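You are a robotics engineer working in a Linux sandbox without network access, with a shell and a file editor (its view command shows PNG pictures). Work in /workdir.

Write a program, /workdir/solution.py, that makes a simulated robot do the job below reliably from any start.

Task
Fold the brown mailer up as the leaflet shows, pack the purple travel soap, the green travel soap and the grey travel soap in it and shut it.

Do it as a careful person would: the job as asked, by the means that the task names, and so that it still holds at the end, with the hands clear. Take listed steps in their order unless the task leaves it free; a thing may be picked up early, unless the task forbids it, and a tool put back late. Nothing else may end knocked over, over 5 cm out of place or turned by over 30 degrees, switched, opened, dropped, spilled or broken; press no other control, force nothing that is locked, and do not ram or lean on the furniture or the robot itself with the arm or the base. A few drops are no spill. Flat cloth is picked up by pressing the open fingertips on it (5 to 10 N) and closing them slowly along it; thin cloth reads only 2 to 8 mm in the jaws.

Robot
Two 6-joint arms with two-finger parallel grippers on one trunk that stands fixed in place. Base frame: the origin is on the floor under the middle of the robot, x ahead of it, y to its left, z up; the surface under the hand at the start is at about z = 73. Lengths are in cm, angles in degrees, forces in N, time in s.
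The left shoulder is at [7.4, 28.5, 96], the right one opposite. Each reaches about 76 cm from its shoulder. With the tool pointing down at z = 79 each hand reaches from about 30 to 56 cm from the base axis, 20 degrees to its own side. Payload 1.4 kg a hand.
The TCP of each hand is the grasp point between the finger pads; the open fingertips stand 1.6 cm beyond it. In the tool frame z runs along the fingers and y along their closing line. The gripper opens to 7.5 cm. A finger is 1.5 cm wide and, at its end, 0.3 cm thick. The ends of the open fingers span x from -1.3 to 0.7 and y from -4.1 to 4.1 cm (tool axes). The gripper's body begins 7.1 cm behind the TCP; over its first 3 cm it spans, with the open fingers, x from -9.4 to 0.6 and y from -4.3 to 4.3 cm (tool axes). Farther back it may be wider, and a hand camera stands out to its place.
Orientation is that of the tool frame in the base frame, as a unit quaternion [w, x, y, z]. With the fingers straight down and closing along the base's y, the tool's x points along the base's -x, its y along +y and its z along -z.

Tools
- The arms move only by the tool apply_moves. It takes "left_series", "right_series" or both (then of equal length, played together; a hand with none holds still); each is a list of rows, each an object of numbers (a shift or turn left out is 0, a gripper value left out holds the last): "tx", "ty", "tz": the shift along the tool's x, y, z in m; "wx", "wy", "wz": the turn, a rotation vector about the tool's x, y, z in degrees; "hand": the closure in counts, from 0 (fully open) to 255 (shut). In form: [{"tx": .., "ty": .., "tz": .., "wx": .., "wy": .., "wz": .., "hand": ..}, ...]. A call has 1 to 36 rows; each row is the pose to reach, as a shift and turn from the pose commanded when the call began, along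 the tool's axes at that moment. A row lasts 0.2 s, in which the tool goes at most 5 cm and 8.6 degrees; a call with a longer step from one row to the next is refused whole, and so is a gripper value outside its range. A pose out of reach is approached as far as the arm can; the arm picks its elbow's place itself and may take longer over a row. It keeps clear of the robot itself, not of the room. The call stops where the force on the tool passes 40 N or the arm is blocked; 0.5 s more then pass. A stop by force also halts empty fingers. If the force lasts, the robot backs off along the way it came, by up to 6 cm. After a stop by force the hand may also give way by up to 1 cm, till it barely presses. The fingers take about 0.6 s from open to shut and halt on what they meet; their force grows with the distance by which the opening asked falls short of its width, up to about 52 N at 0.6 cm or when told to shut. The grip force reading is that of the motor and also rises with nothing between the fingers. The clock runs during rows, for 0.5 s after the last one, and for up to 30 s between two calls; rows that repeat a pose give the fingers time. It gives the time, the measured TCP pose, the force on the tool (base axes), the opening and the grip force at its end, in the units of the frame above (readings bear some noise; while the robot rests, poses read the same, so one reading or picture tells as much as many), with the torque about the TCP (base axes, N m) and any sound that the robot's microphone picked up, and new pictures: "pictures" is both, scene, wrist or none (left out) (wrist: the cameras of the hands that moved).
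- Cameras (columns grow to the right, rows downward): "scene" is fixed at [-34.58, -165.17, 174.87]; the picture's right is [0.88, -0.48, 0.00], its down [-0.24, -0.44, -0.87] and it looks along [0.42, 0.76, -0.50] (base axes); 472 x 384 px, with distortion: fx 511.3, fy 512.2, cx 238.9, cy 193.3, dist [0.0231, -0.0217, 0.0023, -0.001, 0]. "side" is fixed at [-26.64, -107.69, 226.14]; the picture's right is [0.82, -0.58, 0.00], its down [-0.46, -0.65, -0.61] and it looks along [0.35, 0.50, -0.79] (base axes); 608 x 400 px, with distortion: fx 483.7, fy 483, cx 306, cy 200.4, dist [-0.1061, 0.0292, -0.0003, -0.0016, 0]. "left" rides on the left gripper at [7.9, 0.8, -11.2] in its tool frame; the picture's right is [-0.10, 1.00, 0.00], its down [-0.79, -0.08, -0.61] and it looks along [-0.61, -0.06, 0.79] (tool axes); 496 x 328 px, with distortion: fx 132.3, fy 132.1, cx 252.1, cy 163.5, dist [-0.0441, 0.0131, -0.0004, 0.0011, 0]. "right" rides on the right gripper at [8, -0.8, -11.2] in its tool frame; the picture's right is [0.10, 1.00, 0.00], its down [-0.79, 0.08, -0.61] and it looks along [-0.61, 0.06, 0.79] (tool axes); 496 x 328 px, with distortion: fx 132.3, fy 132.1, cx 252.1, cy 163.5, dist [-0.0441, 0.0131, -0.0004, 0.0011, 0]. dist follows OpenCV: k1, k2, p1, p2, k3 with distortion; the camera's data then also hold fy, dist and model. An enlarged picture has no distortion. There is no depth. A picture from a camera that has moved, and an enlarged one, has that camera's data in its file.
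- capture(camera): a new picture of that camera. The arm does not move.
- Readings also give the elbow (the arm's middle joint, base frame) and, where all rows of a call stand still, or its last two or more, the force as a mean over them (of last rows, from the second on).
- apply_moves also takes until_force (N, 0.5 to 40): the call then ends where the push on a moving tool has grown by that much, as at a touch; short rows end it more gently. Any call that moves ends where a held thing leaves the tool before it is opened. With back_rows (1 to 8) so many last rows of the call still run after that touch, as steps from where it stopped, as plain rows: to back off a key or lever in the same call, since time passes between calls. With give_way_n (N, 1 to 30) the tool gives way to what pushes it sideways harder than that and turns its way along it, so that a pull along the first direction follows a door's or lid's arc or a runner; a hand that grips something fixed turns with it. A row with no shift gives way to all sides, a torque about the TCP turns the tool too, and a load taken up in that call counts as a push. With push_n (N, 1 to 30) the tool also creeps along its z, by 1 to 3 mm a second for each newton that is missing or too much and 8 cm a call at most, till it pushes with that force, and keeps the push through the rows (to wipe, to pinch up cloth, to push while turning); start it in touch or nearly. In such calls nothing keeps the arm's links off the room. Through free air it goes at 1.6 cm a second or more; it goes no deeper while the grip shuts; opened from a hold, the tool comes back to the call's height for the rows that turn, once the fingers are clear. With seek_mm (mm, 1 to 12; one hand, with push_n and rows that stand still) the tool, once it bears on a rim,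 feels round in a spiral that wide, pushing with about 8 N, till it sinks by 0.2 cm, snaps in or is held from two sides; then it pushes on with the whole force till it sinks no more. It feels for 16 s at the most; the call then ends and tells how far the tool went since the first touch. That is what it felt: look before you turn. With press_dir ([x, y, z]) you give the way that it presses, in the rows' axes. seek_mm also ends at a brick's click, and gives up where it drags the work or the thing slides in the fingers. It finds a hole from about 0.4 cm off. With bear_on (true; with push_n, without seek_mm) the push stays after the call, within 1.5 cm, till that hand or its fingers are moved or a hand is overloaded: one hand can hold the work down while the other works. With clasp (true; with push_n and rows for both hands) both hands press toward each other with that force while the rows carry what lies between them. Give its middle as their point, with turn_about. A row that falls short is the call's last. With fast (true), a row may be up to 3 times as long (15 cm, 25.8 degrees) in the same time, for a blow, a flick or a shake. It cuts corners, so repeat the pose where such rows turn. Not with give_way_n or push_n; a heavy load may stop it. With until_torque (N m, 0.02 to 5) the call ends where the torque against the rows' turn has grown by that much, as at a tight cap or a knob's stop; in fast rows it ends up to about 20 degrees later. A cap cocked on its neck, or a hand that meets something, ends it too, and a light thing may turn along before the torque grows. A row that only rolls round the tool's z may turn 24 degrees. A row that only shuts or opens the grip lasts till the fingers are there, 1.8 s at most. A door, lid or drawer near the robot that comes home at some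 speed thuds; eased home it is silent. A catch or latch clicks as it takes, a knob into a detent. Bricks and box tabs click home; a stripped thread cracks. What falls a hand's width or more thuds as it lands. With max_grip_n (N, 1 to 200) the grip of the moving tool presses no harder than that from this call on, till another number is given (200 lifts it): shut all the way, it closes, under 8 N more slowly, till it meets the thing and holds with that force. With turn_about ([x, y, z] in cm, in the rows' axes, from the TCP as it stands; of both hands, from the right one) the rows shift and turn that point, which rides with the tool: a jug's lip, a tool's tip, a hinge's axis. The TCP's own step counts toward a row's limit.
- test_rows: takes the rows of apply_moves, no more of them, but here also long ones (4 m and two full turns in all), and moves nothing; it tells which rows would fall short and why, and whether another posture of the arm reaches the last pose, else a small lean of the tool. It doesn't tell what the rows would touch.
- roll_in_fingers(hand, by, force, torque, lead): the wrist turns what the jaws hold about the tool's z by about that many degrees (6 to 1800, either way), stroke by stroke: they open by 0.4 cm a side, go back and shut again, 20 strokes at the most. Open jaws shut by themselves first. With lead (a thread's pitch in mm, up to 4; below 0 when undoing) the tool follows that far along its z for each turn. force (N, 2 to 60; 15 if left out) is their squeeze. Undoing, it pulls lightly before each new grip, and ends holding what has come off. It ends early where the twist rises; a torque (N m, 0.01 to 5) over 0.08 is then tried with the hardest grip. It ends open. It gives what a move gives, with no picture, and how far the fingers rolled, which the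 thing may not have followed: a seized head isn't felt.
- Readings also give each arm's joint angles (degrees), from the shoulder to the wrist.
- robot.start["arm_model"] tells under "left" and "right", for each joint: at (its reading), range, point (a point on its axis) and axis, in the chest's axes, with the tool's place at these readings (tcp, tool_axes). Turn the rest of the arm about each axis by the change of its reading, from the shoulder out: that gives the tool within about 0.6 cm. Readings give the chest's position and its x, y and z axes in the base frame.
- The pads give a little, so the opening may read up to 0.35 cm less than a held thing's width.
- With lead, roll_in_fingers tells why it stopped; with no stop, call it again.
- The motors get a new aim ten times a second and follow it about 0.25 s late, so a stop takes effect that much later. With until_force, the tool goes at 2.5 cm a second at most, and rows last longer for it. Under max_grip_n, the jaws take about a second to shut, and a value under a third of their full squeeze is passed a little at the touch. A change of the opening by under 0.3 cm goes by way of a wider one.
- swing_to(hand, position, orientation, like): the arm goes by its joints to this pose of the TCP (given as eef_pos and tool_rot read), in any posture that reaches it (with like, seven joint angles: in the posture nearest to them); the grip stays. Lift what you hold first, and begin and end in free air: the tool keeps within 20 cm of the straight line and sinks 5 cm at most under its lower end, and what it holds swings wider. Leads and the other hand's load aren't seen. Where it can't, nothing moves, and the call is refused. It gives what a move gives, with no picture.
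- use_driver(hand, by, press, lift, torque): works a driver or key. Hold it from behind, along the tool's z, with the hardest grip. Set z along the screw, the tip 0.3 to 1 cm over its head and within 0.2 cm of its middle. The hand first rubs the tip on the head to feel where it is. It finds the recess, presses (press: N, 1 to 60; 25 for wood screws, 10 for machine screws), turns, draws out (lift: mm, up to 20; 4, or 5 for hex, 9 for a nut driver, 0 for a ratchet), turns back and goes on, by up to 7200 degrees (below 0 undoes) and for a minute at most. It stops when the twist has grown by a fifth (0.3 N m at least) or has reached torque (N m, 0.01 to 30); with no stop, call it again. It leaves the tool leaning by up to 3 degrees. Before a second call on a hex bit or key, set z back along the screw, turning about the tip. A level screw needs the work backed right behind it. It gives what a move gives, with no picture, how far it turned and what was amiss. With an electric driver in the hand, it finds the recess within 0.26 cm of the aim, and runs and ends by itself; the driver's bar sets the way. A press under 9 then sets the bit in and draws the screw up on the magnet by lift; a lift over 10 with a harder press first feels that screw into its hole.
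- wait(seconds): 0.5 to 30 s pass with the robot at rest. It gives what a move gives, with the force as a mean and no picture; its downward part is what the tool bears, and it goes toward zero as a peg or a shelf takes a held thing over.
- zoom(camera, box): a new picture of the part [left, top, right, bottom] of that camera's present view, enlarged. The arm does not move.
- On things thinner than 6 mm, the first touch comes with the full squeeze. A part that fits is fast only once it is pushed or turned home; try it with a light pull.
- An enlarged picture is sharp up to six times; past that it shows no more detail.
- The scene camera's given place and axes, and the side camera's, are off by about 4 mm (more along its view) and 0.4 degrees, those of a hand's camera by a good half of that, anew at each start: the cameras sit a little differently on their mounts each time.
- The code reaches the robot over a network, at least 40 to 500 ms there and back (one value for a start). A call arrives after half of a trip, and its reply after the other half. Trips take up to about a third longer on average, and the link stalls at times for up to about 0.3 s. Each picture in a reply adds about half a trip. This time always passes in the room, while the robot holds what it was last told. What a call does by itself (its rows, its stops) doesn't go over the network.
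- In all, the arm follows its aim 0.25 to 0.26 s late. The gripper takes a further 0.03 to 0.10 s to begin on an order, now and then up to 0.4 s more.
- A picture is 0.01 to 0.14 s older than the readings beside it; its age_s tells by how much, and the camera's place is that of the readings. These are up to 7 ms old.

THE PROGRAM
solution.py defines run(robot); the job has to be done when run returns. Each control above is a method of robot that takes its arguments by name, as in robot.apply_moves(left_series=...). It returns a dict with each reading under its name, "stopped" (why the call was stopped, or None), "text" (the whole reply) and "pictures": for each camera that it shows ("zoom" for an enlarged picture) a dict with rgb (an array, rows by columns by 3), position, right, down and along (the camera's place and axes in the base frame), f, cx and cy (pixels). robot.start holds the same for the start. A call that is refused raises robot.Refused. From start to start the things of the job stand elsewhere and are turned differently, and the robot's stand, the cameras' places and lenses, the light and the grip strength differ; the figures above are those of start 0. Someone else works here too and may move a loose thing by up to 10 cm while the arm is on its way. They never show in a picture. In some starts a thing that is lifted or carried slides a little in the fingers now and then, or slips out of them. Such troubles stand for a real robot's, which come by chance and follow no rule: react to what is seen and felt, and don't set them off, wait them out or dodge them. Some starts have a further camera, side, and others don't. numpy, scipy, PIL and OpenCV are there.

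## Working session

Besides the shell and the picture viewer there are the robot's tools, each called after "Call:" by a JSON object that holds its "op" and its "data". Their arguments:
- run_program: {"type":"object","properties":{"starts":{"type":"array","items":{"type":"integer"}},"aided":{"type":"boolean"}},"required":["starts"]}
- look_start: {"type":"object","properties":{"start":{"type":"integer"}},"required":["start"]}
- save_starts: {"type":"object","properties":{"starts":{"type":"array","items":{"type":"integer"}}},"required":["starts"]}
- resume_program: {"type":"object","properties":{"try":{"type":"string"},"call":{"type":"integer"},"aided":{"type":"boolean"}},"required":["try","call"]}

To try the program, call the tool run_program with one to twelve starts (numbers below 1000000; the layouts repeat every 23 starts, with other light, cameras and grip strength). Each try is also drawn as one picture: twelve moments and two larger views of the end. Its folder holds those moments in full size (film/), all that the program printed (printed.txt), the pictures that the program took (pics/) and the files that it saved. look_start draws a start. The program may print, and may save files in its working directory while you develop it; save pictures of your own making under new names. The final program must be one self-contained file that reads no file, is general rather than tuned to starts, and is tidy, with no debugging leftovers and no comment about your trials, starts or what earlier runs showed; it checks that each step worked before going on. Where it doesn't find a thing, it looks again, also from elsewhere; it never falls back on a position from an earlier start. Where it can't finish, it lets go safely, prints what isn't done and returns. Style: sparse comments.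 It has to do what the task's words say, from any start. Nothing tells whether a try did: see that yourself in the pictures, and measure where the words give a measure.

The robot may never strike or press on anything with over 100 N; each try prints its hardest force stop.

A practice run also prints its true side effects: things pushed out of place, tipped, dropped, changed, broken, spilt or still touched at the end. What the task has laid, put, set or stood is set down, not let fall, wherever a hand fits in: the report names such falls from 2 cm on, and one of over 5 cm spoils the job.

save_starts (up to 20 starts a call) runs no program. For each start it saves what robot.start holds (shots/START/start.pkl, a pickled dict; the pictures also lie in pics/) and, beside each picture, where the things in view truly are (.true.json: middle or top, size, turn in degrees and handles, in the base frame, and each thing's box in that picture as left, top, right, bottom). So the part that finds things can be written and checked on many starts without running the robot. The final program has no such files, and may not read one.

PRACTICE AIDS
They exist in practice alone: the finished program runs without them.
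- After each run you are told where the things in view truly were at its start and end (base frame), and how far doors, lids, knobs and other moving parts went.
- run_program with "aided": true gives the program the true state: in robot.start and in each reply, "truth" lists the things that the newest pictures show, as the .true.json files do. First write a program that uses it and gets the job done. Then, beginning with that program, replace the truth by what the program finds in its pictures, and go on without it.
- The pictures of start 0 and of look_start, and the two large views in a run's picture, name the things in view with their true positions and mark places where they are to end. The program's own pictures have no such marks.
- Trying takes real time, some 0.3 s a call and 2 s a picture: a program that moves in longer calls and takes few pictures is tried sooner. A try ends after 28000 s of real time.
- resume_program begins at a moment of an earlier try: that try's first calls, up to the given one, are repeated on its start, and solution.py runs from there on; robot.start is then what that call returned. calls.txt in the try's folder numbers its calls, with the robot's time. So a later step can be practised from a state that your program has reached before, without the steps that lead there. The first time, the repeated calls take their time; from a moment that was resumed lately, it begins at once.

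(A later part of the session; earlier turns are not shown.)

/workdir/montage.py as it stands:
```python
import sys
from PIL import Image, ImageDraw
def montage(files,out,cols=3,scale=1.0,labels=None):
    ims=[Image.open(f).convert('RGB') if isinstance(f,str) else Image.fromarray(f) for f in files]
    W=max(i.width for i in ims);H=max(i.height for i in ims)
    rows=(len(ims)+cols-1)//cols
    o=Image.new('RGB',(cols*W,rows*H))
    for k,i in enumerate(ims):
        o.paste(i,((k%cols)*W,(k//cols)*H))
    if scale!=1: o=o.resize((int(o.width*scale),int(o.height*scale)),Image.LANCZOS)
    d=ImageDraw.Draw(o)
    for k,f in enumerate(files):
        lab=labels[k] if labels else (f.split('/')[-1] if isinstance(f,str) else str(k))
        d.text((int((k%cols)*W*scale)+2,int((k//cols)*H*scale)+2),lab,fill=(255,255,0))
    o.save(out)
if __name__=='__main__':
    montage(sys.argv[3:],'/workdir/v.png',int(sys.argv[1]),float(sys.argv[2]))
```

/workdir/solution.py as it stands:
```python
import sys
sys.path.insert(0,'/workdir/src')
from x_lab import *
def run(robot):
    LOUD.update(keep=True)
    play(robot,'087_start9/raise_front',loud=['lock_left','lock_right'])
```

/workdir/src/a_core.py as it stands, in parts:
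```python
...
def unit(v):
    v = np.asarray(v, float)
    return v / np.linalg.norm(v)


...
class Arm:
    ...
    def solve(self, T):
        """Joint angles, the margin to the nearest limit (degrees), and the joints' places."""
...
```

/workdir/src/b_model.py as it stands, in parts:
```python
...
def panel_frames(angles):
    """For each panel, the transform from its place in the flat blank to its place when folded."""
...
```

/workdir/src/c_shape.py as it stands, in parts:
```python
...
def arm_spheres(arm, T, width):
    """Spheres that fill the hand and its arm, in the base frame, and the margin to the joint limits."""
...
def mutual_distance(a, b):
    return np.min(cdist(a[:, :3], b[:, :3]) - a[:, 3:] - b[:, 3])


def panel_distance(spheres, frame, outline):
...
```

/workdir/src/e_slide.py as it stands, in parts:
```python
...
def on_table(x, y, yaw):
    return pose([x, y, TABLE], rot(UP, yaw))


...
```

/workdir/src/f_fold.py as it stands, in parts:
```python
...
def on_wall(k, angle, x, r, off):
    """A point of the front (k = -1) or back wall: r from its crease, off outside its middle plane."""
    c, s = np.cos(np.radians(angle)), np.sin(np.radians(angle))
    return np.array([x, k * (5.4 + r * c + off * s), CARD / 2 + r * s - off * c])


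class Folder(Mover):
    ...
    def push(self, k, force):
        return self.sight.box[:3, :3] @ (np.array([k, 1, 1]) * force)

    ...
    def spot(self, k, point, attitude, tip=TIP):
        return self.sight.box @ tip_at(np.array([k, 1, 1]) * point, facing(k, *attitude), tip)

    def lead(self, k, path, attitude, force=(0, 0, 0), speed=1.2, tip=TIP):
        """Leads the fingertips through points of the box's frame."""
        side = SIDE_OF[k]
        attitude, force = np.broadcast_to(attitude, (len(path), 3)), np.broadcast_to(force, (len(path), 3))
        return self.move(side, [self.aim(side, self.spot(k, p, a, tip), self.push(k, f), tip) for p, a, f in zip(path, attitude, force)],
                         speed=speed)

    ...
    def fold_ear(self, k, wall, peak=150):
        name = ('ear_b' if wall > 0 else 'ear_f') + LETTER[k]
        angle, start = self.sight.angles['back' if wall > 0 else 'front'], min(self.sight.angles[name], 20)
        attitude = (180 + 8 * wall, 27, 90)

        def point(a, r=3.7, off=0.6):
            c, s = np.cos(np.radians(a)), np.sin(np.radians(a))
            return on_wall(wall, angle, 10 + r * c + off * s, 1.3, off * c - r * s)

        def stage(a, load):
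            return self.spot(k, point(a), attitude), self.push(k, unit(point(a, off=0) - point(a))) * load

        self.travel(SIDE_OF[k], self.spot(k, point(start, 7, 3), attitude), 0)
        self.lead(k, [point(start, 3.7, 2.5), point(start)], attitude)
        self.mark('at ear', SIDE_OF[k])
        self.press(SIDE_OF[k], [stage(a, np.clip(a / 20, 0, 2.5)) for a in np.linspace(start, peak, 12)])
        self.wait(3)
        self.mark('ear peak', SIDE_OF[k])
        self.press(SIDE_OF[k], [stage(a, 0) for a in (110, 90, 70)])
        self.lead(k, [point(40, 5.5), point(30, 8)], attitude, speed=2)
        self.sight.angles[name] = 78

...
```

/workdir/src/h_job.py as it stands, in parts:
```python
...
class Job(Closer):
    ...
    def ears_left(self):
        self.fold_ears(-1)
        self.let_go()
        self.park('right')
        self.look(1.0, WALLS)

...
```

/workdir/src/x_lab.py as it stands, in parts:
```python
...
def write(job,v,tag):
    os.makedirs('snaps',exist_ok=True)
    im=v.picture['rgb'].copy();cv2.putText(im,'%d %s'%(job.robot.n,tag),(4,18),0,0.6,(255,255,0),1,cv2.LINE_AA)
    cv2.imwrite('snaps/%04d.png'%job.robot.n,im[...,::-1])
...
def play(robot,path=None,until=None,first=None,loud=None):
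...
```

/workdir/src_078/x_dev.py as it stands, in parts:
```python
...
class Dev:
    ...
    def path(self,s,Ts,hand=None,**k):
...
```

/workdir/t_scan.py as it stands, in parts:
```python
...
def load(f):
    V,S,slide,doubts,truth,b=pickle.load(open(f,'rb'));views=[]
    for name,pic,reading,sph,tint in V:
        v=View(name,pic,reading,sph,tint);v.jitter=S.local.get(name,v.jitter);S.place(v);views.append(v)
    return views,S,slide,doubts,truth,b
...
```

```bash
cd /workdir; cat src/x_lab.py src/x_dev.py logs.sh show.sh dry2.py t_pry.py
```

```text
import pickle,json,os,traceback
from h_job import *
from x_dev import say,true_angles,true_base,SHORT
from c_vis0 import true_box
DRY=os.environ.get('DRY')
class Counted:
    def __init__(s,robot,n=0): s.r=robot;s.n=n;s.start=robot.start;s.Refused=robot.Refused;s.truth={};s.base=None;s.soaps=[];s.last=robot.start
    def __getattr__(s,k):
        f=getattr(s.r,k)
        def g(**kw):
            s.n+=1;r=f(**kw)
            extra=[l for l in r['text'].split('\n') if l and not l.startswith(('t:','stops so far','left_','right_','chest','left joints allow','right joints allow'))]
            if k!='zoom' and k!='capture' and (extra or r['stopped']): say('   !',s.n,k,' | '.join(extra) or r['stopped'])
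            s.last=r
            if r.get('truth'):
                s.truth.update(true_angles(r));s.base=true_base(r) or s.base
                s.soaps=[t for t in r['truth'] if t['name']=='travel soap'] or s.soaps
            return r
        return g
def save(job,name):
    r=job.robot;job.robot=None
    pickle.dump((r.n,job),open(name+'.pkl','wb'));job.robot=r
    say('== next',name,r.n,'t',job.reply['t'])
def restore(robot,path):
    n,job=pickle.load(open('/workdir/runs/'+path+'.pkl','rb'));job.robot=Counted(robot,n);job.__class__=Job;job.clicks=0
    if DRY: robot.T=dict(job.command);robot.w=dict(job.opening);job.reply=robot.reply()
    return job
def write(job,v,tag):
    os.makedirs('snaps',exist_ok=True)
    im=v.picture['rgb'].copy();cv2.putText(im,'%d %s'%(job.robot.n,tag),(4,18),0,0.6,(255,255,0),1,cv2.LINE_AA)
    cv2.imwrite('snaps/%04d.png'%job.robot.n,im[...,::-1])
def snap(job,tag,cam=None,at=(0,3,4),size=50,keys=None):
    r=job.robot;r.truth={};r.base=None
    P=apply(job.sight.box,np.array(at)+np.array([[1,0,0],[-1,0,0],[0,1,0],[0,-1,0],[0,0,.6],[0,0,-.3]])*size*0.4)
    if cam is None:
        def seen(n):
            L=copy(job.lenses[n]);L.spheres=np.vstack([job.spheres(s) for s in SIDES]);return L.clear(spread(job.sight.frames(),*PATCHES)).mean()
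        cam=max(job.fixed,key=seen)
    v=job.picture(cam,P)
    if v is not None: write(job,v,tag)
    b=r.base
    say('#',r.n,tag,b and (b[0][:2],b[1],b[2]),{k:round(v) for k,v in r.truth.items() if abs(v)>1.5 and (not keys or k in keys)})
def tipinfo(job,side,tip=TIP):
    B=job.sight.box
    return 'tip',apply(inv(B)@job.where(side),tip).round(2),'F',(B[:3,:3].T@job.arms[side].exerted(job.command[side],job.reading(side),tip)).round(1),'w',job.width(side)
CAM=dict(at=(0,3,4),size=46);LOUD=dict(mark=True,note=True)
def _mark(job,tag,side=None,tip=TIP):
    if LOUD['mark']:
        snap(job,tag,**CAM)
        if side: say('     ',*tipinfo(job,side,tip))
Rig.mark=Folder.mark=_mark
Rig.note=Folder.note=lambda j,*a: LOUD['note'] and say('     ',*a)
def closeup(job,side,tag,tip,size=9,keys=None):
    r=job.robot;r.truth={}
    v=job.picture(side,apply(job.where(side),np.array(tip)+np.array([[1,0,0],[-1,0,0],[0,1,0],[0,-1,0]])*size*0.2));write(job,v,tag)
    say('#',r.n,tag,{k:round(v) for k,v in r.truth.items() if abs(v)>0.6 and (not keys or k in keys)},*tipinfo(job,side,tip),job.reply[side+'_grip_force'])
Folder.closeup=lambda j,*a,**k: LOUD.get('close') and closeup(j,*a,**k)
_look=Rig.look
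def look(job,slide=1.0,doubts={},*a,**k):
    if DRY: return None
    r=job.robot;r.truth={};r.base=None;n=r.n
    f=_look(job,slide,doubts,*a,**k);S=job.sight;b=r.base
    say('  look',n,S.box[:2,3].round(1),round(heading(S.box)),'true',b and (b[0][:2],b[1]),'%.2f'%f.share,' '.join('%s %d/%s'%(k,round(S.angles[k]),round(r.truth[k]) if k in r.truth else '?') for k in HINGES if doubts.get(k,0)>=10 or abs(S.angles[k]-r.truth.get(k,S.angles[k]))>5 or k in ('front','back')))
    if os.environ.get('KEEP') or LOUD.get('keep'):
        os.makedirs('looks',exist_ok=True);pickle.dump(([(v.name,v.picture,v.reading,v.spheres,v.tint) for v,_ in f.jitters],job.before,slide,doubts,dict(r.truth),b),open('looks/%04d.pkl'%n,'wb'))
    return f
def look2(job,*a,**k):
    import copy as C;job.before=C.deepcopy(job.sight)
    try: return look(job,*a,**k)
    finally: job.before=None
Rig.look=look2
_las=Mover.look_at_soap
def las(job,side,kind):
    if DRY: return 0
    d=_las(job,side,kind);F=job.soaps[kind];t=min(job.robot.soaps,key=lambda t:np.linalg.norm(F[:3,3]-t['centre']),default=None)
    say('  soap',job.robot.n,kind,'off %.1f'%d,F[:2,3].round(1),round(heading(F)),'true',t and (t['centre'],t['yaw']));return d
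Mover.look_at_soap=las
def play(robot,path=None,until=None,first=None,loud=None):
    j=restore(robot,path) if path else Job(Counted(robot))
    first=first or (path.split('/')[1] if path else Job.STEPS[0])
    for name in Job.STEPS[Job.STEPS.index(first):]:
        save(j,name)
        if name==until: break
        if loud is not None: LOUD.update(mark=name in loud,note=name in loud)
        try: getattr(j,name)()
        except Trouble as e:
            say('TROUBLE',name,j.robot.n,e,[f.name for f in traceback.extract_tb(e.__traceback__)][1:]);snap(j,'trouble',**CAM);break
        if not LOUD['mark']: snap(j,name,keys=['-'],**CAM)
    return j
from a_core import *
def rows(C,Ts,hand=None):
    out=[]
    for T in Ts:
        D=inv(C)@T; w=rotvec(D[:3,:3]); t=D[:3,3]/100
        r=dict(tx=t[0],ty=t[1],tz=t[2],wx=w[0],wy=w[1],wz=w[2])
        if hand is not None: r['hand']=hand
        out.append({k:float(v) for k,v in r.items()})
    return out
def project(cam,P):
    d=np.asarray(P,float)-cam['position']
    x=d@cam['right']/(d@cam['along']);y=d@cam['down']/(d@cam['along'])
    k1,k2,p1,p2,k3=cam.get('dist',np.zeros(5));r2=x*x+y*y;g=1+k1*r2+k2*r2*r2+k3*r2**3
    return np.stack([cam['cx']+cam['f']*(x*g+2*p1*x*y+p2*(r2+2*x*x)),cam['cy']+cam.get('fy',cam['f'])*(y*g+p1*(r2+2*y*y)+2*p2*x*y)],-1)
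class Dev:
    def __init__(s,robot,cams=None):
        s.robot=robot; s.C={k:read_pose(robot.start,k) for k in SIDES}; s.last=robot.start
        s.cams=cams or robot.start['pictures']
    def go(self,s,T,hand=None,v=3,w=7,**k):
        C=self.C
        d,a=gap(C[s],T); n=int(max(d/v,a/w))+1
        return self.path(s,[blend(C[s],T,(i+1)/n) for i in range(n)],hand,**k)
    def path(self,s,Ts,hand=None,**k):
        C=self.C;T=Ts[-1]
        r=self.robot.apply_moves(**{s+'_series':rows(C[s],Ts,hand)},**k)
        C[s]=T;self.last=r
        import pickle
        with open('moves.pkl','ab') as f: pickle.dump((s,T,{k:v for k,v in r.items() if k!='pictures'}),f)
        M=read_pose(r,s)
        if 'now the measured' in r['text'] or 'out of reach' in r['text']: C[s]=M
        extra=[l for l in r['text'].split('\n') if not l.startswith(('t:','left_','right_','chest','left joints allow','right joints allow'))]
        say(s,T[:3,3].round(2),'err',(M[:3,3]-T[:3,3]).round(2),rotvec(M[:3,:3]@T[:3,:3].T).round(1),r[s+'_ft_force'],r[s+'_gripper_width'],r['stopped'],r['t'],extra)
        return r
    def look(s,cam,P,size):
        c=s.cams[cam];uv=project(c,P);h,w=c['rgb'].shape[:2] if 'rgb' in c else c['shape']
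        a=size*c['f']/np.linalg.norm(P-c['position'])/2;b=a*h/w
        u=np.clip(uv[0],a,w-a);v=np.clip(uv[1],b,h-b)
        return s.robot.zoom(camera=cam,box=[int(round(x)) for x in (u-a,v-b,u+a,v+b)])
np.set_printoptions(suppress=True,linewidth=200)
def say(*a):
    with open('log.txt','a') as f: print(*a,file=f)
SHORT={'front wall':'front','back wall':'back','lid':'lid','tuck flap':'tuck'}
for _s,_k in (('left','L'),('right','R')):
    SHORT.update({_s+' outer wall':'outer'+_k,_s+' wall top':'top'+_k,_s+' inner wall':'inner'+_k,_s+' front ear':'ear_f'+_k,_s+' back ear':'ear_b'+_k,_s+' lid wing':'wing'+_k})
def true_angles(r):
    return {SHORT[t['name'][13:]]:t['now'] for t in r.get('truth',[]) if 'now' in t}
def true_base(r):
    m=[t for t in r.get('truth',[]) if t['name']=='brown mailer']
    return m and (m[0]['centre'],m[0]['yaw'],m[0]['tilt'])
#!/bin/bash
n=${R:-$(ls /workdir/runs | sort | tail -1 | cut -c1-3)}
for d in /workdir/runs/${n}_start${S:-*}; do echo "=== $d"; sed -e ':a;N;$!ba;s/\n      tip/ tip/g' $d/log.txt | sed -E "s/'//g; s/  +/ /g; s/: / /g; s/np.float64//g; s/\[ /[/g;s/ \]/]/g;s/apply_moves //" | grep -E "${G:-.}" | cut -c1-${C:-200} | tail -${N:-40}; tail -${P:-8} $d/printed.txt; done
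#!/bin/bash
d=$(ls -d /workdir/runs/*/ | sort | tail -1); echo $d; sed -e ':a;N;$!ba;s/\n      tip/ tip/g' $d/log.txt | sed -E "s/'//g; s/  +/ /g; s/: / /g" | cut -c1-${C:-220} | tail -${N:-40}; tail -${P:-12} $d/printed.txt
rm -f /workdir/v.png; python3 /workdir/montage.py ${1:-4} ${2:-0.8} $(ls $d/snaps/*.png | tail -${M:-12} | head -${H:-99})
"""Kinematic dry run of the whole job on all layouts, from the start pictures."""
import sys,os,pickle,time
os.environ['DRY']='1'
from dry import *
import x_lab
from x_lab import *
from data import *
os.system('rm -rf /tmp/dry;mkdir -p /tmp/dry');os.chdir('/tmp/dry')
Arm.pressing=lambda s,T,p,f,m=0:T
LOUD.update(mark=False,note=False);x_lab.snap=lambda *a,**k:None
D=pickle.load(open('/tmp/sets.pkl','rb'))
def survey(j):
    S,V,th=D.get(('v',N),D['s',N]);j.sight.box=S.box
    for side in SIDES: pass
    for st in SURVEY[:2]:
        for side in sorted(SIDES,key=lambda s:-OUTWARD[s]*j.where(s)[1,3]): j.raise_hand(side,*st)
    j.table,j.stands=chart_table(V,footprints(S.frames()))
    j.soaps={k:find_soap(V,k,j.table)[0] for k in SOAPS}
Job.survey=survey
def wrapm(name,f):
    g=getattr(Job,name)
    def h(j,*a): say('   *',name,f(j,*a));return g(j,*a)
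    setattr(Job,name,h)
wrapm('slide_soap',lambda j,k,p:(k,j.soaps[k][:2,3].round().tolist(),p[:2].round().tolist()))
wrapm('drag_blank',lambda j,e:(e[:2,3].round().tolist(),round(heading(e)),round(j.flat_room(e),1)))
def pry(j,*a): Folder.pry(j,*a);return True
def seat(j,k): Folder.seat_side(j,k);return True
Job.pry=pry;Job.seat_side=seat
_w=Job.width;Job.width=lambda j,s:4.85 if j.grip_limit[s]==20 and j.opening[s]==0 and j.sight.angles['outerR']>80 and j.soaps else _w(j,s)
for N in map(int,sys.argv[2:]):
    open('log.txt','w');t=time.time();m=Mock(N)
    try: play(m,until=sys.argv[1])
    finally:
        L=[l.strip().replace('apply_moves ','').replace("'",'') for l in open('log.txt') if 'next' not in l];print(N,'t',round(m.t),'cpu',round(time.time()-t),' ; '.join(L)[:1500])
import sys,pickle
sys.path.insert(0,'/workdir/src')
from x_lab import *
n,j=pickle.load(open('runs/087_start9/raise_front.pkl','rb'))
R_=j.arms['right']
def clear(T,fr):
    SR=arm_spheres(R_,T,0)[0];F=panel_frames({**FLAT,'front':fr,'back':80,'lid':-12})
    c={nme:panel_distance(SR,j.sight.box@F[nme],PANELS[nme][3]) for nme in ('front','ear_fR','back','lid','wingR','ear_bR')}
    return {k:(float(v.min().round(1)),int(v.argmin())-len(SR)) for k,v in c.items() if v.min()<2}
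for spot,att,fr in (((2.5,0),(180,60,0),56),((2.5,3.7),(150,62,-32),91)):
    for p in ([*spot,CARD],[spot[0],.8*spot[1],4],[3,.5*spot[1],8],[3,.3*spot[1],11]):
        print(att,p,clear(j.spot(1,np.array(p),att),fr))
    print([ (a,clear(j.spot(1,np.array([*spot,CARD]),att),a).get('ear_fR')) for a in range(60,160,10)])
    print('camera',apply(inv(j.sight.box)@j.spot(1,np.array([*spot,CARD]),att),[8.3,0,-11.7]).round(1))
```

```bash
cd /workdir; ./show.sh 3 0.8; sed -n 215,226p runs/089_start9/calls.txt | cut -c1-300; cat dry.py
```

```text
/workdir/runs/089_start9/
== next raise_front 161 t 275.6
 look 176 [43. 8.4] -163 true ([42.8, 8.3], -163.0) 0.73 front 59/57 back 80/80
 look 200 [43.2 8.3] -163 true ([42.9, 8.3], -163.0) 0.88 front 85/86 back 81/80 ear_fR -10/-10 ear_fL -4/?
# 204 raise_front ([42.9, 8.3], -163.0, 0) {}
== next ears_left 204 t 352.2
 look 210 [40.2 0.4] -90 true ([39.8, 0.5], -90.0) 0.87 front 91/91 back 79/79 ear_fL -4/-10
 look 219 [40.6 -0.1] -89 true ([40.3, -0.1], -89.0) 0.89 front 91/90 back 77/77 ear_fL 83/87
 ! 224 apply_moves stopped in row 5 (left hand) the force on the tool passed its limit at 40 N (the readings are from after the stop); the commanded pose is now the measured one
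TROUBLE ears_left 224 stopped in row 5 (left hand) the force on the tool passed its limit at 40 N (the readings are from after the stop); the commanded pose is now the measured one [ears_left, fold_ears, insist, <lambda>
# 225 trouble ([40.3, -0.1], -89.0, 0) {ear_bL -2, front 90, ear_fR -10, back 77, ear_fL 87, ear_bR -2}
215 370.5 s apply_moves
216 373.5 s apply_moves
217 377.0 s wait
218 379.2 s apply_moves
219 380.6 s apply_moves
220 380.6 s zoom
221 380.7 s zoom
222 380.7 s zoom
223 386.9 s apply_moves
224 388.2 s apply_moves
225 388.3 s zoom
"""Dry run of solution.py on an ideal kinematic robot without pictures."""
import sys,os,pickle,json,runpy,time
sys.path.insert(0,'/workdir/src')
from c_shape import *
class Mock:
    class Refused(Exception): pass
    def __init__(s,n):
        s.start=pickle.load(open(f'/workdir/shots/{n}/start.pkl','rb'))
        s.start['truth']=json.load(open(f'/workdir/shots/{n}/pics/000_scene.true.json'))['things']
        s.T={k:read_pose(s.start,k) for k in SIDES};s.w={k:7.5 for k in SIDES};s.t=0;s.A={k:Arm(s.start,k) for k in SIDES}
    def reply(s):
        r=dict(stopped=None,text='',t=round(s.t,1),pictures={})
        for k in SIDES:
            x,y,z,w=Rot.from_matrix(s.T[k][:3,:3]).as_quat()
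            r.update({k+'_eef_pos':s.T[k][:3,3].copy(),k+'_tool_rot':[w,x,y,z],k+'_gripper_width':s.w[k],k+'_ft_force':[0,0,0],k+'_grip_force':0,k+'_joint angles':[0]*7})
        return r
    def apply_moves(s,**kw):
        txt='';n=max(len(kw.get(k+'_series') or []) for k in SIDES);near=99
        for i in range(n-1,-1,-2):
            S=[]
            for k in SIDES:
                r=(kw.get(k+'_series') or [None]*n)[i]
                T=s.T[k] if r is None else s.T[k]@pose(100*np.array([r['tx'],r['ty'],r['tz']]),Rot.from_rotvec([r['wx'],r['wy'],r['wz']],degrees=True).as_matrix())
                S.append(arm_spheres(s.A[k],T,s.w[k])[0])
            near=min(near,mutual_distance(*S))
        if near<2.5: txt+='NEAR %.1f '%near
        for k in SIDES:
            rows=kw.get(k+'_series')
            if not rows: continue
            assert len(rows)<=36;T0=last=s.T[k];low=99
            for r in rows:
                T=T0@pose(100*np.array([r['tx'],r['ty'],r['tz']]),Rot.from_rotvec([r['wx'],r['wy'],r['wz']],degrees=True).as_matrix())
                d,a=gap(last,T);assert d<=5 and a<=8.6,(d,a);last=T
                q,m,_=s.A[k].solve(T)
                if m<low: low,ql=m,q
            if low<3: txt+='MARGIN %s %.1f %s'%(k,low,ql.round())
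            s.T[k]=T;s.w[k]=round(7.5*(1-r['hand']/255),2);n=len(rows)
        s.t+=.5+.2*n;r=s.reply();r['text']=txt;return r
    def swing_to(s,**k): return s.reply()
    def wait(s,seconds): s.t+=seconds;return s.reply()
    def capture(s,camera): return dict(stopped=None,text='',pictures={camera:s.start['pictures'][camera]})
    def zoom(s,camera,box):
        p=dict(s.start['pictures'][camera]);p['rgb']=p['rgb']*0
        if camera in SIDES:
            D=s.T[camera]@inv(read_pose(s.start,camera));p['position']=apply(D,p['position'])
            for k in ('right','down','along'): p[k]=D[:3,:3]@p[k]
        return dict(stopped=None,text='',pictures={'zoom':p})
if __name__=='__main__':
    os.system('rm -rf /tmp/dry;mkdir -p /tmp/dry');os.chdir('/tmp/dry');os.environ['DRY']='1'
    Arm.pressing=lambda s,T,p,f,m=0:T
    m=Mock(int(sys.argv[1]));import x_lab;x_lab.MOCK=m;t=time.time()
    try: runpy.run_path('/workdir/solution.py')['run'](m)
    finally: os.system("grep -v '^#' log.txt | grep -E '!|==|TROU' | cut -c1-200 | tail -30");print('robot time',round(m.t),'cpu',round(time.time()-t))
```

```bash
cd /workdir; cat src/g_lid.py src/e_slide.py
```

```text
from f_fold import *


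class Closer(Folder):
    """Packs the mailer and shuts it."""

    def free_side(self, k):
        side = SIDE_OF[k]
        self.bear_on_side(k, 0, 2.4)
        T = self.where(side)
        self.move(side, [self.aim(side, pose(d * UP - d * T[:3, 2] / 2) @ T) for d in (2, 7)], speed=2)

    def soap_grasp(self, side, soap, flips=(1, -1)):
        """The upright grasp on a soap at that pose that leaves the arm most room, or None."""
        clearances = self.room_check(side, OPEN)
        grasps = [soap @ tip_at([0, 0, -0.25], axes(-UP, [flip, 0, 0]), np.array([-1, 0, 1.5])) for flip in flips]
        rooms = [min(clearances(pose(h * UP) @ T)[[0, 2]].min() for h in (0, 8)) for T in grasps]
        return grasps[np.argmax(rooms)] if max(rooms) > 1.2 else None

    def pick(self, kind):
        """Tells whether the soap is now in the hand."""
        side = self.soap_side(kind)
        self.travel(side, pose(7 * UP) @ self.soap_grasp(side, self.soaps[kind]), OPEN)
        if self.look_at_soap(side, kind) > 2:
            return False
        grasp = self.soap_grasp(side, self.soaps[kind])
        if grasp is None or gap(grasp, self.where(side))[1] > 25:
            return False
        self.move(side, [self.aim(side, pose(h * UP) @ grasp) for h in (3.5, 0)])
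        self.jaws(side, 0, grip=20)
        if abs(self.width(side) - SOAP[1] + 0.15) > 0.5:
            self.jaws(side, OPEN)
            self.move(side, [self.aim(side, pose(7 * UP) @ grasp)])
            return False
        self.carrying = self.soaps.pop(kind)
        return True

    def set_down(self, side, goal):
        self.move(side, [self.aim(side, pose(-0.2 * UP) @ goal)])
        self.mark('placed', side)
        self.carrying = None
        self.jaws(side, 5.8)

    def pack(self, kind, level):
        side = self.soap_side(kind)
        if not self.pick(kind):
            return False
        goal = self.soap_grasp(side, self.sight.box @ pose([0, 0.3, CARD + (level + 0.5) * SOAP[2]]))
        above = pose((9.5 - level * SOAP[2]) * UP) @ goal
        self.move(side, [self.aim(side, pose(4 * UP) @ self.where(side))], speed=2)
        self.travel(side, above)
        self.settle(side, above, 0.25)
        self.set_down(side, goal)
        self.move(side, [self.aim(side, above)], speed=2.5)
        self.mark('out', side)
        return True

    def panel(self, name, **angles):
        return self.sight.box @ panel_frames({**self.sight.angles, **angles})[name]

    def fold_wing(self, k, peak=162):
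        """One finger leads the wing round; the other stays behind the lid, and the jaws press the fold."""
        side, lid, m = SIDE_OF[k], self.panel('lid'), np.array([k, 1, 1])
        z = rot([0, 1, 0], -15) @ [-np.cos(0.35), -np.sin(0.35), 0]
        R = axes(m * z, m * (rot([0, 1, 0], -15) @ [np.sin(0.35), -np.cos(0.35), 0]))
        front = np.sign(R[2, 1])

        def stage(angle, load, d=4.4, off=0.35, room=0.8):
            c, s = np.cos(np.radians(angle)), np.sin(np.radians(angle))
            point = m * [9.22 + d * c + off * s, 18.6, CARD / 2 + d * s - off * c]
            opening = max(0, (point - m * [9.22, 18.6, 0]) @ R[:, 1] * front - 0.15 + room)
            T = lid @ tip_at(point, R, TIP + [0, front * (opening / 2 + 0.15), 0])
            return T, lid[:3, :3] @ (m * [-s, 0, c]) * load, opening

        def run(stages):
            self.press(side, [s[:2] for s in stages], openings=[s[2] for s in stages])

        self.travel(side, stage(0, 0, 8.5, 2.2)[0], 0)
        run([stage(0, 0, 4.4, 2.2), stage(0, 0)] + [stage(a, 0.6 + a / 60) for a in range(15, 61, 15)])
        self.mark('60', side)
        run([stage(a, 0.6 + a / 60) for a in range(75, 106, 15)] + [stage(120, 2.6, 5), stage(135, 2.6, 5.5)])
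        self.mark('135', side)
        run([(T, self.push(k, [-2, 0, 0]), w) for T, _, w in (stage(150, 0, 5.2, 0.15, 0.3), stage(peak, 0, 5, 0.15, 0))])
        self.mark('peak', side)
        run([stage(a, 0, 5) for a in (140, 120, 100, 80)] + [stage(50, 0, 7)])
        self.mark('off', side)
        self.sight.angles['wing' + LETTER[k]] = 90

    def crease_tuck(self, k, peak=100):
        """Pinches the tuck and turns it down."""
        side = SIDE_OF[k]

        def pinch(angle, d=3.5, behind=0):
            F = self.panel('tuck', tuck=angle)
            return F @ tip_at([k * 2, 23.18 + d, CARD / 2 - behind], axes([-0.8 * k, -1, 0], [k, 0, 0]))

        self.travel(side, pinch(30, 8, 2), OPEN)
        self.move(side, [self.aim(side, pinch(30, 3.5, 2))])
        self.mark('around', side)
        self.move(side, [self.aim(side, pinch(30, 3.5, b)) for b in (1, 0)], [3, 0], 0.3, 20)
        self.mark('pinched', side)
        self.move(side, [self.aim(side, pinch(a)) for a in np.linspace(30, peak, 8)])
        self.mark('peak', side)
        rest = 0.62 * (peak - 14)
        self.move(side, [self.aim(side, pinch(a)) for a in np.linspace(peak, rest, 5)])
        self.jaws(side, 4)
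        self.move(side, [self.aim(side, pinch(rest, 10))])
        self.sight.angles['tuck'] = rest
        self.mark('off', side)

    def shut_lid(self, k):
        """Leads lid and tuck down between the open jaws till the tuck is behind the front wall."""
        side, back = SIDE_OF[k], self.sight.angles['back']

        def ridge(rise, tuck, lift=0, free=0, a=2.5, b=4.3):
            angles = {**self.sight.angles, 'lid': 180 - back - rise, 'tuck': tuck}
            F = panel_frames(angles)
            front, rear = apply(F['tuck'], [0, 23.18 + b, -lift]), apply(F['lid'], [0, 23.18 - a, -lift - free])
            line = unit(rear - front)
            dip = min(np.degrees(np.arctan2(line[1], line[2])), np.interp(rise, [55, 108], [78, 52]))
            R = axes(slant(90, dip) - [0.5 * k, 0, 0], [k, 0, 0])
            up = np.sign(R[1, 1])
            opening = min(OPEN, (rear - front) @ R[:, 1] * up)
            return self.sight.box @ tip_at(front, R, TIP - [0, up * opening / 2, 0]), opening

        def run(stages, force=0):
            self.move(side, [self.aim(side, T, -force * UP) for T, _ in stages], [w for _, w in stages], 1.0, 200)
            self.mark(str(len(stages)), side)

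        rise, tuck = 180 - back - self.sight.angles['lid'], self.sight.angles['tuck']
        self.travel(side, ridge(rise, tuck, 2, 9)[0], OPEN)
        run([ridge(r, t, 0, 9) for r, t in zip(np.linspace(rise, 60, 6), np.linspace(tuck, tuck + 12, 6))])
        run([ridge(52, 75, 0, 2), ridge(48, 90, 0, 0.5), ridge(47, 102), ridge(46, 112)])
        run([ridge(r, 112) for r in (40, 35, 30, 26)], 1)
        self.sight.angles['back'] = 91

        def seat(rise, tuck, opening=None):
            F = panel_frames({**self.sight.angles, 'lid': 89 - rise, 'tuck': tuck})
            front, rear = apply(F['tuck'], [0, 26.68, 0]), apply(F['lid'], [0, 20.68, 0])
            R = axes(slant(90, 45) - [0.5 * k, 0, 0], [k, 0, 0])
            up = np.sign(R[1, 1])
            opening = opening or (rear - front) @ R[:, 1] * up
            return self.sight.box @ tip_at(rear, R, TIP + [0, up * opening / 2, 0]), opening

        run([seat(32, 115), seat(26, 112)], 4)
        run([seat(24, 110, 5.5)], 4)
        run([seat(r, 100, OPEN) for r in (24, 18, 12, 6, 0)], 5)
        run([seat(0, 100, OPEN)], 10)
        self.wait(3)
        run([seat(0, 100, OPEN)])
        self.move(side, [pose(6 * UP) @ self.command[side]])
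        self.sight.angles.update(lid=90, tuck=90)
from e_motion import *

OUTWARD = {'left': 1, 'right': -1}
SURVEY = [([38, 33, 100], [0.4, 0, -1], [-1, 0, 0]), ([42, 18, 101], [0.25, -0.25, -1], [-0.2, 1, 0]),
          ([33, 48, 101], [0.25, 0.2, -1], [-1, -0.4, 0])]
SURE = 0.42


def heading(T):
    return np.degrees(np.arctan2(T[1, 0], T[0, 0]))


def wrap(degrees):
    return (degrees + 180) % 360 - 180


def on_table(x, y, yaw):
    return pose([x, y, TABLE], rot(UP, yaw))


def slant(azimuth, dip):
    a, d = np.radians([azimuth, dip])
    return np.array([np.cos(a) * np.cos(d), np.sin(a) * np.cos(d), -np.sin(d)])


def facing(k, azimuth, dip, roll):
    """A hand's axes: it points along the slant, and its camera is rolled away from below. k = -1 mirrors it."""
    R = axes(slant(azimuth, dip), slant(azimuth, dip + 90)) @ rot(UP, roll)
    return axes(R[:, 2] * [k, 1, 1], R[:, 0] * [k, 1, 1])


class Mover(Rig):
    """Finds the things, and slides them about on the table."""

    def raise_hand(self, side, point, z, x):
        m = np.array([1, OUTWARD[side], 1])
        self.travel(side, pose(m * point, axes(m * z, m * x)))

    def park(self, side):
        self.raise_hand(side, [33, 31, 93], [0.35, -0.35, -1], [-1, 0.5, 0])

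    def survey(self):
        views = list(self.lenses.values())
        for count, station in enumerate(SURVEY):
            for side in sorted(SIDES, key=lambda s: -OUTWARD[s] * self.where(s)[1, 3]):
                self.raise_hand(side, *station)
            views += [self.capture(side) for side in SIDES]
            if count == 0:
                views += [self.capture(name) for name in self.fixed]
                continue
            fit = self.sight.fit(views, 2.0, {}, self.sight.search(views))
            if fit.share < 0.55:
                continue
            self.sight.accept(fit)
            self.table, self.stands = chart_table([v for v in views if v.name in SIDES], footprints(self.sight.frames()))
            found = {kind: find_soap(views, kind, self.table) for kind in SOAPS}
            self.soaps = {kind: soap for kind, (soap, score) in found.items() if score > SURE}
            if len(self.soaps) == len(SOAPS):
                return
        raise Trouble('the mailer or one of the soaps was not found')

    def look_at_soap(self, side, kind):
        """Measures a soap anew, from nearby if it is still there. Tells how far off it was."""
        was = self.soaps[kind][:3, 3]
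        corners = np.pad(disc(was, 9), ((0, 0), (0, 1)), constant_values=was[2])
        soap, score = find_soap(self.pictures([side], corners), kind, disc(was, 4))
        if score < SURE:
            soap = self.seek_soap(side, kind)
        self.soaps[kind] = soap
        return np.linalg.norm(soap[:3, 3] - was)

    def seek_soap(self, side, kind):
        views = []
        for station in [None] + SURVEY:
            if station:
                self.raise_hand(side, *station)
            views += [self.capture(name) for name in ([side] if station else self.lenses)]
            soap, score = find_soap(views, kind, self.table)
            if score > SURE + 0.1:
                break
        if score < SURE:
            raise Trouble('the %s soap is nowhere to be seen' % kind)
        return soap

    def easiest(self, side, points):
        """The axes in which this hand best brings its fingertips to all of these points."""
        clearances = self.room_check(side, 0)
        k, out = OUTWARD[side], np.mean(points, 0) - self.arms[side].base
        azimuth = np.degrees(np.arctan2(out[1], out[0]))
        options = [facing(1, azimuth, dip, k * roll) for dip, roll in ((65, 0), (55, 0), (47, 0), (78, 0), (78, 60), (78, -60), (88, 85), (88, -85))]

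        def room(R):
            c = np.array([clearances(tip_at(p + h * UP, R)) for p in points for h in (0, 3)])
            return min(c[:, [0, 2]].min(), c[1::2, 4:].min() + 2, 4)
        return max(options, key=room)

    def stroke(self, thing, goal, fingers, force=6.0):
        """Presses fingertips on a thing and draws it along the table. fingers: each hand's spot on the thing, and its axes."""
        spots, level = {s: spot for s, (spot, _) in fingers.items()}, {s: apply(thing, spot)[2] for s, (spot, _) in fingers.items()}

        def play(stages, speed=1.2):
            self.together({s: [self.aim(s, tip_at(p, R), -f * force * UP) for p, f in stages(s)] for s, (_, R) in fingers.items()}, speed=speed)

        def tips():
            return {s: np.r_[apply(self.where(s), TIP)[:2], level[s]] for s in fingers}

        play(lambda s: [(apply(thing, spots[s]), f) for f in (0, 1)], 0.4)
        spots = {s: apply(inv(thing), p) for s, p in tips().items()}
        count = 2 + int(max(np.multiply(gap(thing, goal), [1, 0.2])))
        play(lambda s: [(apply(blend(thing, goal, u), spots[s]), 1) for u in np.linspace(0, 1, count)])
        aims = {s: apply(goal, spots[s]) for s in fingers}
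        for _ in range(4):
            miss = {s: apply(goal, spots[s]) - p for s, p in tips().items()}
            if max(map(np.linalg.norm, miss.values())) < 0.6:
                break
            play(lambda s: [(aims[s] + u * miss[s], 1) for u in (0.33, 0.67, 1)])
            aims = {s: aims[s] + miss[s] for s in fingers}
        now = tips()
        play(lambda s: [(aims[s] + u * (now[s] - aims[s]), 1) for u in (0.3, 0.6, 1)]
             + [(now[s] + h * UP, f) for h, f in ((0, 0.5), (0, 0), (1.5, 0), (4, 0))])

    def soap_side(self, kind):
        return SIDES[int(self.soaps[kind][1, 3] < 0)]

    def soap_places(self, kind, keep_off):
        """Free places for a soap near its arm, the best first, and whether it can slide to each."""
        soap, base = self.soaps[kind], self.arms[self.soap_side(kind)].base
        others = [soap_outline(F) for name, F in self.soaps.items() if name != kind]
        fixed = footprints(self.sight.frames()) + self.stands
        xy = grid((26, -70), (68, 70), soap[2, 3], 1.5).reshape(-1, 3)
        reach = np.linalg.norm((xy - base)[:, :2], axis=1)
        room = np.min([-beyond(self.table, xy) - 7.5, distance(others, xy) - 9.5, distance(fixed, xy) - 8,
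                       distance(keep_off, xy) - 6.5, reach - 24, (60 if keep_off else 42) - reach], 0)
        xy, reach = xy[room > 0], reach[room > 0]
        shift = xy - soap[:3, 3]
        rim = apply(soap, np.array([[x, y, 0] for x in (-1, -0.3, 0.3, 1) for y in (-1, 0, 1)]) * SOAP / 2)
        steps = np.linspace(0, 1, 12)[:, None] * shift[:, None]
        along = distance(others + fixed, steps[:, :, None] + rim).min(2)
        need = np.minimum(along[:, :1] - 0.3 + 0.1 * np.linalg.norm(steps, axis=2), 2)
        slides = np.all(along > need, 1)
        order = np.argsort(np.linalg.norm(shift, axis=1) + 0.8 * (reach - 43).clip(0) + 25 * ~slides)
        return list(zip(xy[order], slides[order]))

    def slide_soap(self, kind, place):
        side, soap, top = self.soap_side(kind), self.soaps[kind], (SOAP[2] / 2 - 0.05) * UP
        R = self.easiest(side, [soap[:3, 3] + top, place + top])
        self.travel(side, tip_at(soap[:3, 3] + top + 3.5 * UP, R), 0)
        if self.look_at_soap(side, kind) < 2:
            goal = pose(place, self.soaps[kind][:3, :3])
            self.stroke(self.soaps[kind], goal, {side: (top, R)}, 5)
            self.soaps[kind] = goal
            self.look_at_soap(side, kind)

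    def flat_room(self, box):
        """How far the flat blank, at this pose, is from the leaflet and from the robot's column."""
        return distance(self.stands + [disc(np.zeros(2), 7.5)], apply(box, EDGE_POINTS)).min()

    def work_place(self):
        """Where the blank lies while its front and back walls are raised."""
        def cost(box):
            rim = apply(box, [[x, y, 0] for x in (-10.5, 10.5) for y in (-5.4, 5.4)])
            return (abs(box[0, 3] - 43) + 2 * abs(box[1, 3] - 8) + 5 * max(0, 3 - self.flat_room(box))
                    + 4 * max(0, 1 + beyond(self.table, rim).max()))
        return min((on_table(x, y, -168) for x in range(34, 49) for y in (6, 8, 10)), key=cost)

    def next_stroke(self, box, goal):
        angle = np.clip(wrap(heading(goal) - heading(box)), -58, 58)

        def cost(end):
            room = min(self.flat_room(blend(box, end, u)) for u in np.linspace(0.15, 1, 7))
            return (abs(wrap(heading(goal) - heading(end))) / 4 + 0.7 * gap(end, goal)[0] + 20 * max(0, min(2.5, self.flat_room(box)) - room)
                    + 20 * max(0, 11 + beyond(self.table, end[:3, 3])) + 2 * max(0, gap(box, end)[0] - 20))
        middles = [goal[:2, 3] + [dx, dy] for dx in (0, -2, -4, -7, -10, 3) for dy in (0, (box - goal)[1, 3] / 2)]
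        return min((on_table(*m, heading(box) + share * angle) for m in middles for share in (1, 0.6, 0.3, 0)), key=cost)

    def sweep(self, goal):
        """What the blank will pass over on its way to the goal."""
        box, covered = self.sight.box, []
        for _ in range(5):
            end = self.next_stroke(box, goal)
            for u in np.linspace(0, 1, 2 + int(max(np.divide(gap(box, end), [4, 9])))):
                covered += footprints(self.sight.frames(blend(box, end, u)))
            box = end
            if max(gap(box, goal)) < 0.1:
                break
        return covered

    def drag_blank(self, end):
        """One stroke with a fingertip of each hand. The blank lags a little in the turn."""
        box = self.sight.box
        angle = wrap(heading(end) - heading(box))
        fingers = {}
        for side in sorted(SIDES, key=lambda s: -OUTWARD[s] * box[1, 3]):
            spot = apply(inv(box), box[:3, 3] + rot(UP, -angle / 2) @ [0, 11 * OUTWARD[side], 0.25])
            fingers[side] = spot, self.easiest(side, [apply(T, spot) for T in (box, blend(box, end, 0.5), end)])
            self.travel(side, tip_at(apply(box, spot) + 3 * UP, fingers[side][1]), 0)
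        self.look()
        if max(np.divide(gap(box, self.sight.box), [1.3, 8])) < 1:
            self.stroke(box, end @ turn([0, 0, 0], UP, np.clip(0.3 * angle, -5, 5)), fingers)
            self.sight.box = end
            self.look(2.0)
```

```bash
cd /workdir; cat > t_ear.py <<'E'
import sys,pickle,itertools
sys.path.insert(0,'/workdir/src')
from x_lab import *
n,j=pickle.load(open('runs/089_start9/ears_left.pkl','rb'))
print(j.arms['left'].range, j.arms['left'].upper,j.arms['left'].fore,j.arms['left'].link,j.arms['left'].wrist,j.arms['left'].crank)
k=-1;wall=1;A=j.arms['left']
j.sight.box=on_table(41,1,-90)
hold=arm_spheres(j.arms['right'],j.spot(1,[4.5,-5.4,4.5],(180,65,0)),0)[0]
def ev(att,h=1.3,angle=78,r0=3.7):
    def point(a, r=r0, off=0.6):
        c, s = np.cos(np.radians(a)), np.sin(np.radians(a))
        return on_wall(wall, angle, 10 + r * c + off * s, h, off * c - r * s)
    m=99;cl={};
    for a,p in [(0,point(0,7,3)),(0,point(0,r0,2.5))]+[(a,point(a)) for a in (0,30,60,90,120,150)]:
        T=j.spot(k,p,att);S,mm=arm_spheres(A,T,0);m=min(m,mm)
        F=panel_frames({**FLAT,'front':88,'back':angle,'lid':-12,'ear_fL':87,'ear_bL':a})
        for nme in ('front','ear_fL','back','lid','wingL','ear_bL'):
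            cl[nme]=min(cl.get(nme,9),panel_distance(S,j.sight.box@F[nme],PANELS[nme][3]).min())
        cl['table']=min(cl.get('table',9),(S[:,2]-S[:,3]).min()-TABLE-CARD)
        cl['hold']=min(cl.get('hold',19),mutual_distance(S,hold))
    return m,{k:round(float(v),1) for k,v in cl.items()},A.solve(j.spot(k,point(0,7,3),att))[0].round()
print(ev((188,27,90)))
res=[]
for att in itertools.product((130,145,160,172,188,200),(27,40,55,70),(-120,-90,-60,-30,0,30,60,90,120,180)):
    m,c,q=ev(att)
    if m>4: res.append((min(c['back'],c['lid'],c['wingL'],c['front'],c['ear_fL'],c['table']+.3,c['ear_bL']+.8,c['hold']-3),att,round(m),c,q))
for r in sorted(res,key=lambda r:-r[0])[:14]: print(r)
E
python3 t_ear.py
```

```text
[[-148.  173.]
 [ -88.  118.]
 [   2.  175.]
 [ -88.   88.]
 [   2.  178.]
 [-118.  118.]] 26.401721573317527 25.227614343353505 7.4010885036526695 [ -4.39424995  -0.00692855 -16.63125037] 13.755595769608874
(np.float64(-2.4303647035096674), {'front': 6.8, 'ear_fL': 1.9, 'back': -0.5, 'lid': 1.8, 'wingL': -0.4, 'ear_bL': -0.4, 'table': 0.2, 'hold': 13.6}, array([  4.,  98.,  14.,  90., 151.,  25.]))
(0.4, (145, 27, 90), 29, {'front': 2.5, 'ear_fL': 0.6, 'back': 1.2, 'lid': 3.9, 'wingL': 3.2, 'ear_bL': -0.4, 'table': 0.2, 'hold': 10.5}, array([  6.,  56., 116., -36., 141., -51.]))
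(0.4, (145, 40, 90), 43, {'front': 2.3, 'ear_fL': 0.7, 'back': 1.0, 'lid': 3.0, 'wingL': 1.0, 'ear_bL': -0.4, 'table': 0.3, 'hold': 8.2}, array([  3.,  50., 112., -14., 130., -44.]))
(0.3, (160, 27, 90), 28, {'front': 3.7, 'ear_fL': 1.4, 'back': 0.3, 'lid': 3.1, 'wingL': 1.4, 'ear_bL': -0.4, 'table': 0.2, 'hold': 13.2}, array([  6.,  60.,  98.,  -3., 150., -28.]))
(0.20000000000000018, (145, 55, 120), 32, {'front': 3.4, 'ear_fL': 0.3, 'back': 1.4, 'lid': 3.2, 'wingL': 1.6, 'ear_bL': -0.4, 'table': 0.1, 'hold': 3.2}, array([  0.,  47., 108.,   3., 118., -70.]))
(0.2, (172, 40, -30), 13, {'front': 3.3, 'ear_fL': 0.2, 'back': 1.7, 'lid': 3.0, 'wingL': 0.9, 'ear_bL': -0.6, 'table': 0.0, 'hold': 5.8}, array([ -2.,  47., 104.,  18., 139., 105.]))
(0.1, (145, 27, 60), 32, {'front': 3.5, 'ear_fL': 0.2, 'back': 1.2, 'lid': 2.4, 'wingL': 0.1, 'ear_bL': -0.4, 'table': 0.0, 'hold': 11.4}, array([  4.,  52., 118., -35., 140., -23.]))
(0.0, (145, 40, 120), 29, {'front': 3.7, 'ear_fL': 0.2, 'back': 1.5, 'lid': 4.3, 'wingL': 4.0, 'ear_bL': -0.4, 'table': -0.3, 'hold': 5.8}, array([  4.,  52., 115., -18., 131., -73.]))
(0.0, (160, 40, 120), 40, {'front': 4.0, 'ear_fL': 1.2, 'back': 0.7, 'lid': 3.5, 'wingL': 1.9, 'ear_bL': -0.4, 'table': -0.3, 'hold': 8.3}, array([  5.,  57.,  98.,   8., 138., -52.]))
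(0.0, (172, 40, 120), 31, {'front': 4.8, 'ear_fL': 1.7, 'back': 0.1, 'lid': 2.7, 'wingL': 0.5, 'ear_bL': -0.4, 'table': -0.3, 'hold': 10.1}, array([  5.,  64.,  80.,  32., 140., -35.]))
(-0.1, (160, 40, -30), 32, {'front': 2.4, 'ear_fL': -0.1, 'back': 1.8, 'lid': 2.9, 'wingL': 1.0, 'ear_bL': -0.6, 'table': 0.0, 'hold': 4.9}, array([ -3.,  42., 116.,  -3., 135.,  86.]))
(-0.2, (160, 55, 120), 46, {'front': 5.3, 'ear_fL': 1.1, 'back': 0.6, 'lid': 2.3, 'wingL': -0.2, 'ear_bL': -0.4, 'table': 0.1, 'hold': 5.3}, array([  1.,  53.,  94.,  20., 123., -53.]))
(-0.4, (130, 40, 60), 36, {'front': 2.3, 'ear_fL': -0.4, 'back': 1.7, 'lid': 2.3, 'wingL': 0.4, 'ear_bL': -0.4, 'table': 0.1, 'hold': 8.4}, array([ -2.,  44., 123., -30., 118., -33.]))
(-0.4, (130, 40, 90), 34, {'front': 2.1, 'ear_fL': -0.4, 'back': 1.7, 'lid': 3.9, 'wingL': 3.3, 'ear_bL': -0.4, 'table': 0.3, 'hold': 5.3}, array([  1.,  46., 124., -33., 120., -61.]))
(-0.5, (130, 55, 90), 45, {'front': 2.8, 'ear_fL': -0.1, 'back': 1.4, 'lid': 2.7, 'wingL': 1.3, 'ear_bL': -0.5, 'table': 0.3, 'hold': 2.5}, array([ -3.,  43., 114.,  -6., 110., -58.]))
```

View /workdir/v.png

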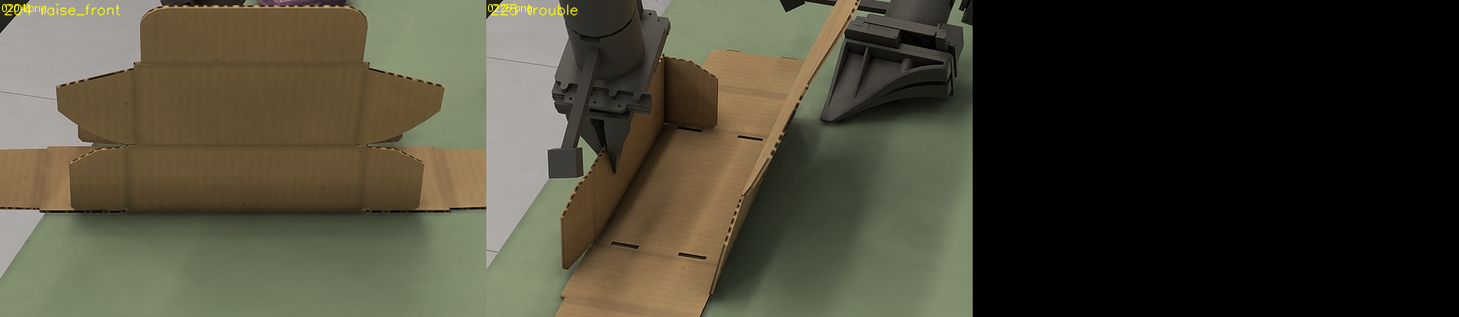

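```bash
cd /workdir; python3 - <<'E'
import re
p='src/f_fold.py';s=open(p).read()
s=s.replace("""        attitude = (180 + 8 * wall, 27, 90)

        def point(a, r=3.7""","""
        def attitude(a):
            return np.interp(a, [30, 110], [165, 148]) if wall > 0 else 172, 27, 90

        def point(a, r=3.7""")
s=s.replace("return self.spot(k, point(a), attitude), self.push(k, unit(point(a, off=0)","return self.spot(k, point(a), attitude(a)), self.push(k, unit(point(a, off=0)")
s=s.replace("""point(start, 7, 3), attitude), 0)
        self.lead(k, [point(start, 3.7, 2.5), point(start)], attitude)""","""point(start, 7, 3), attitude(0)), 0)
        self.lead(k, [point(start, 3.7, 2.5), point(start)], attitude(0))""")
s=s.replace("self.lead(k, [point(40, 5.5), point(30, 8)], attitude, speed=2)","self.lead(k, [point(40, 5.5), point(30, 8)], attitude(0), speed=2)")
open(p,'w').write(s)
E
cat > solution.py <<'E'
import sys
sys.path.insert(0,'/workdir/src')
from x_lab import *
def run(robot):
    LOUD.update(keep=True)
    play(robot,'089_start9/ears_left',loud=['lock_left','lock_right'])
E
python3 dry2.py end 0 | cut -c1-1500
```

```text
0 t 452 cpu 7 * slide_soap (purple, [27.0, 23.0], [29.0, 47.0]) ; * slide_soap (green, [53.0, 18.0], [56.0, 35.0]) ; * drag_blank ([37.0, 8.0], -168, np.float64(3.2)) ; TROUBLE pack_soaps 246 no clear way for the left hand [pack_soaps, pack, pick, travel, route]
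```

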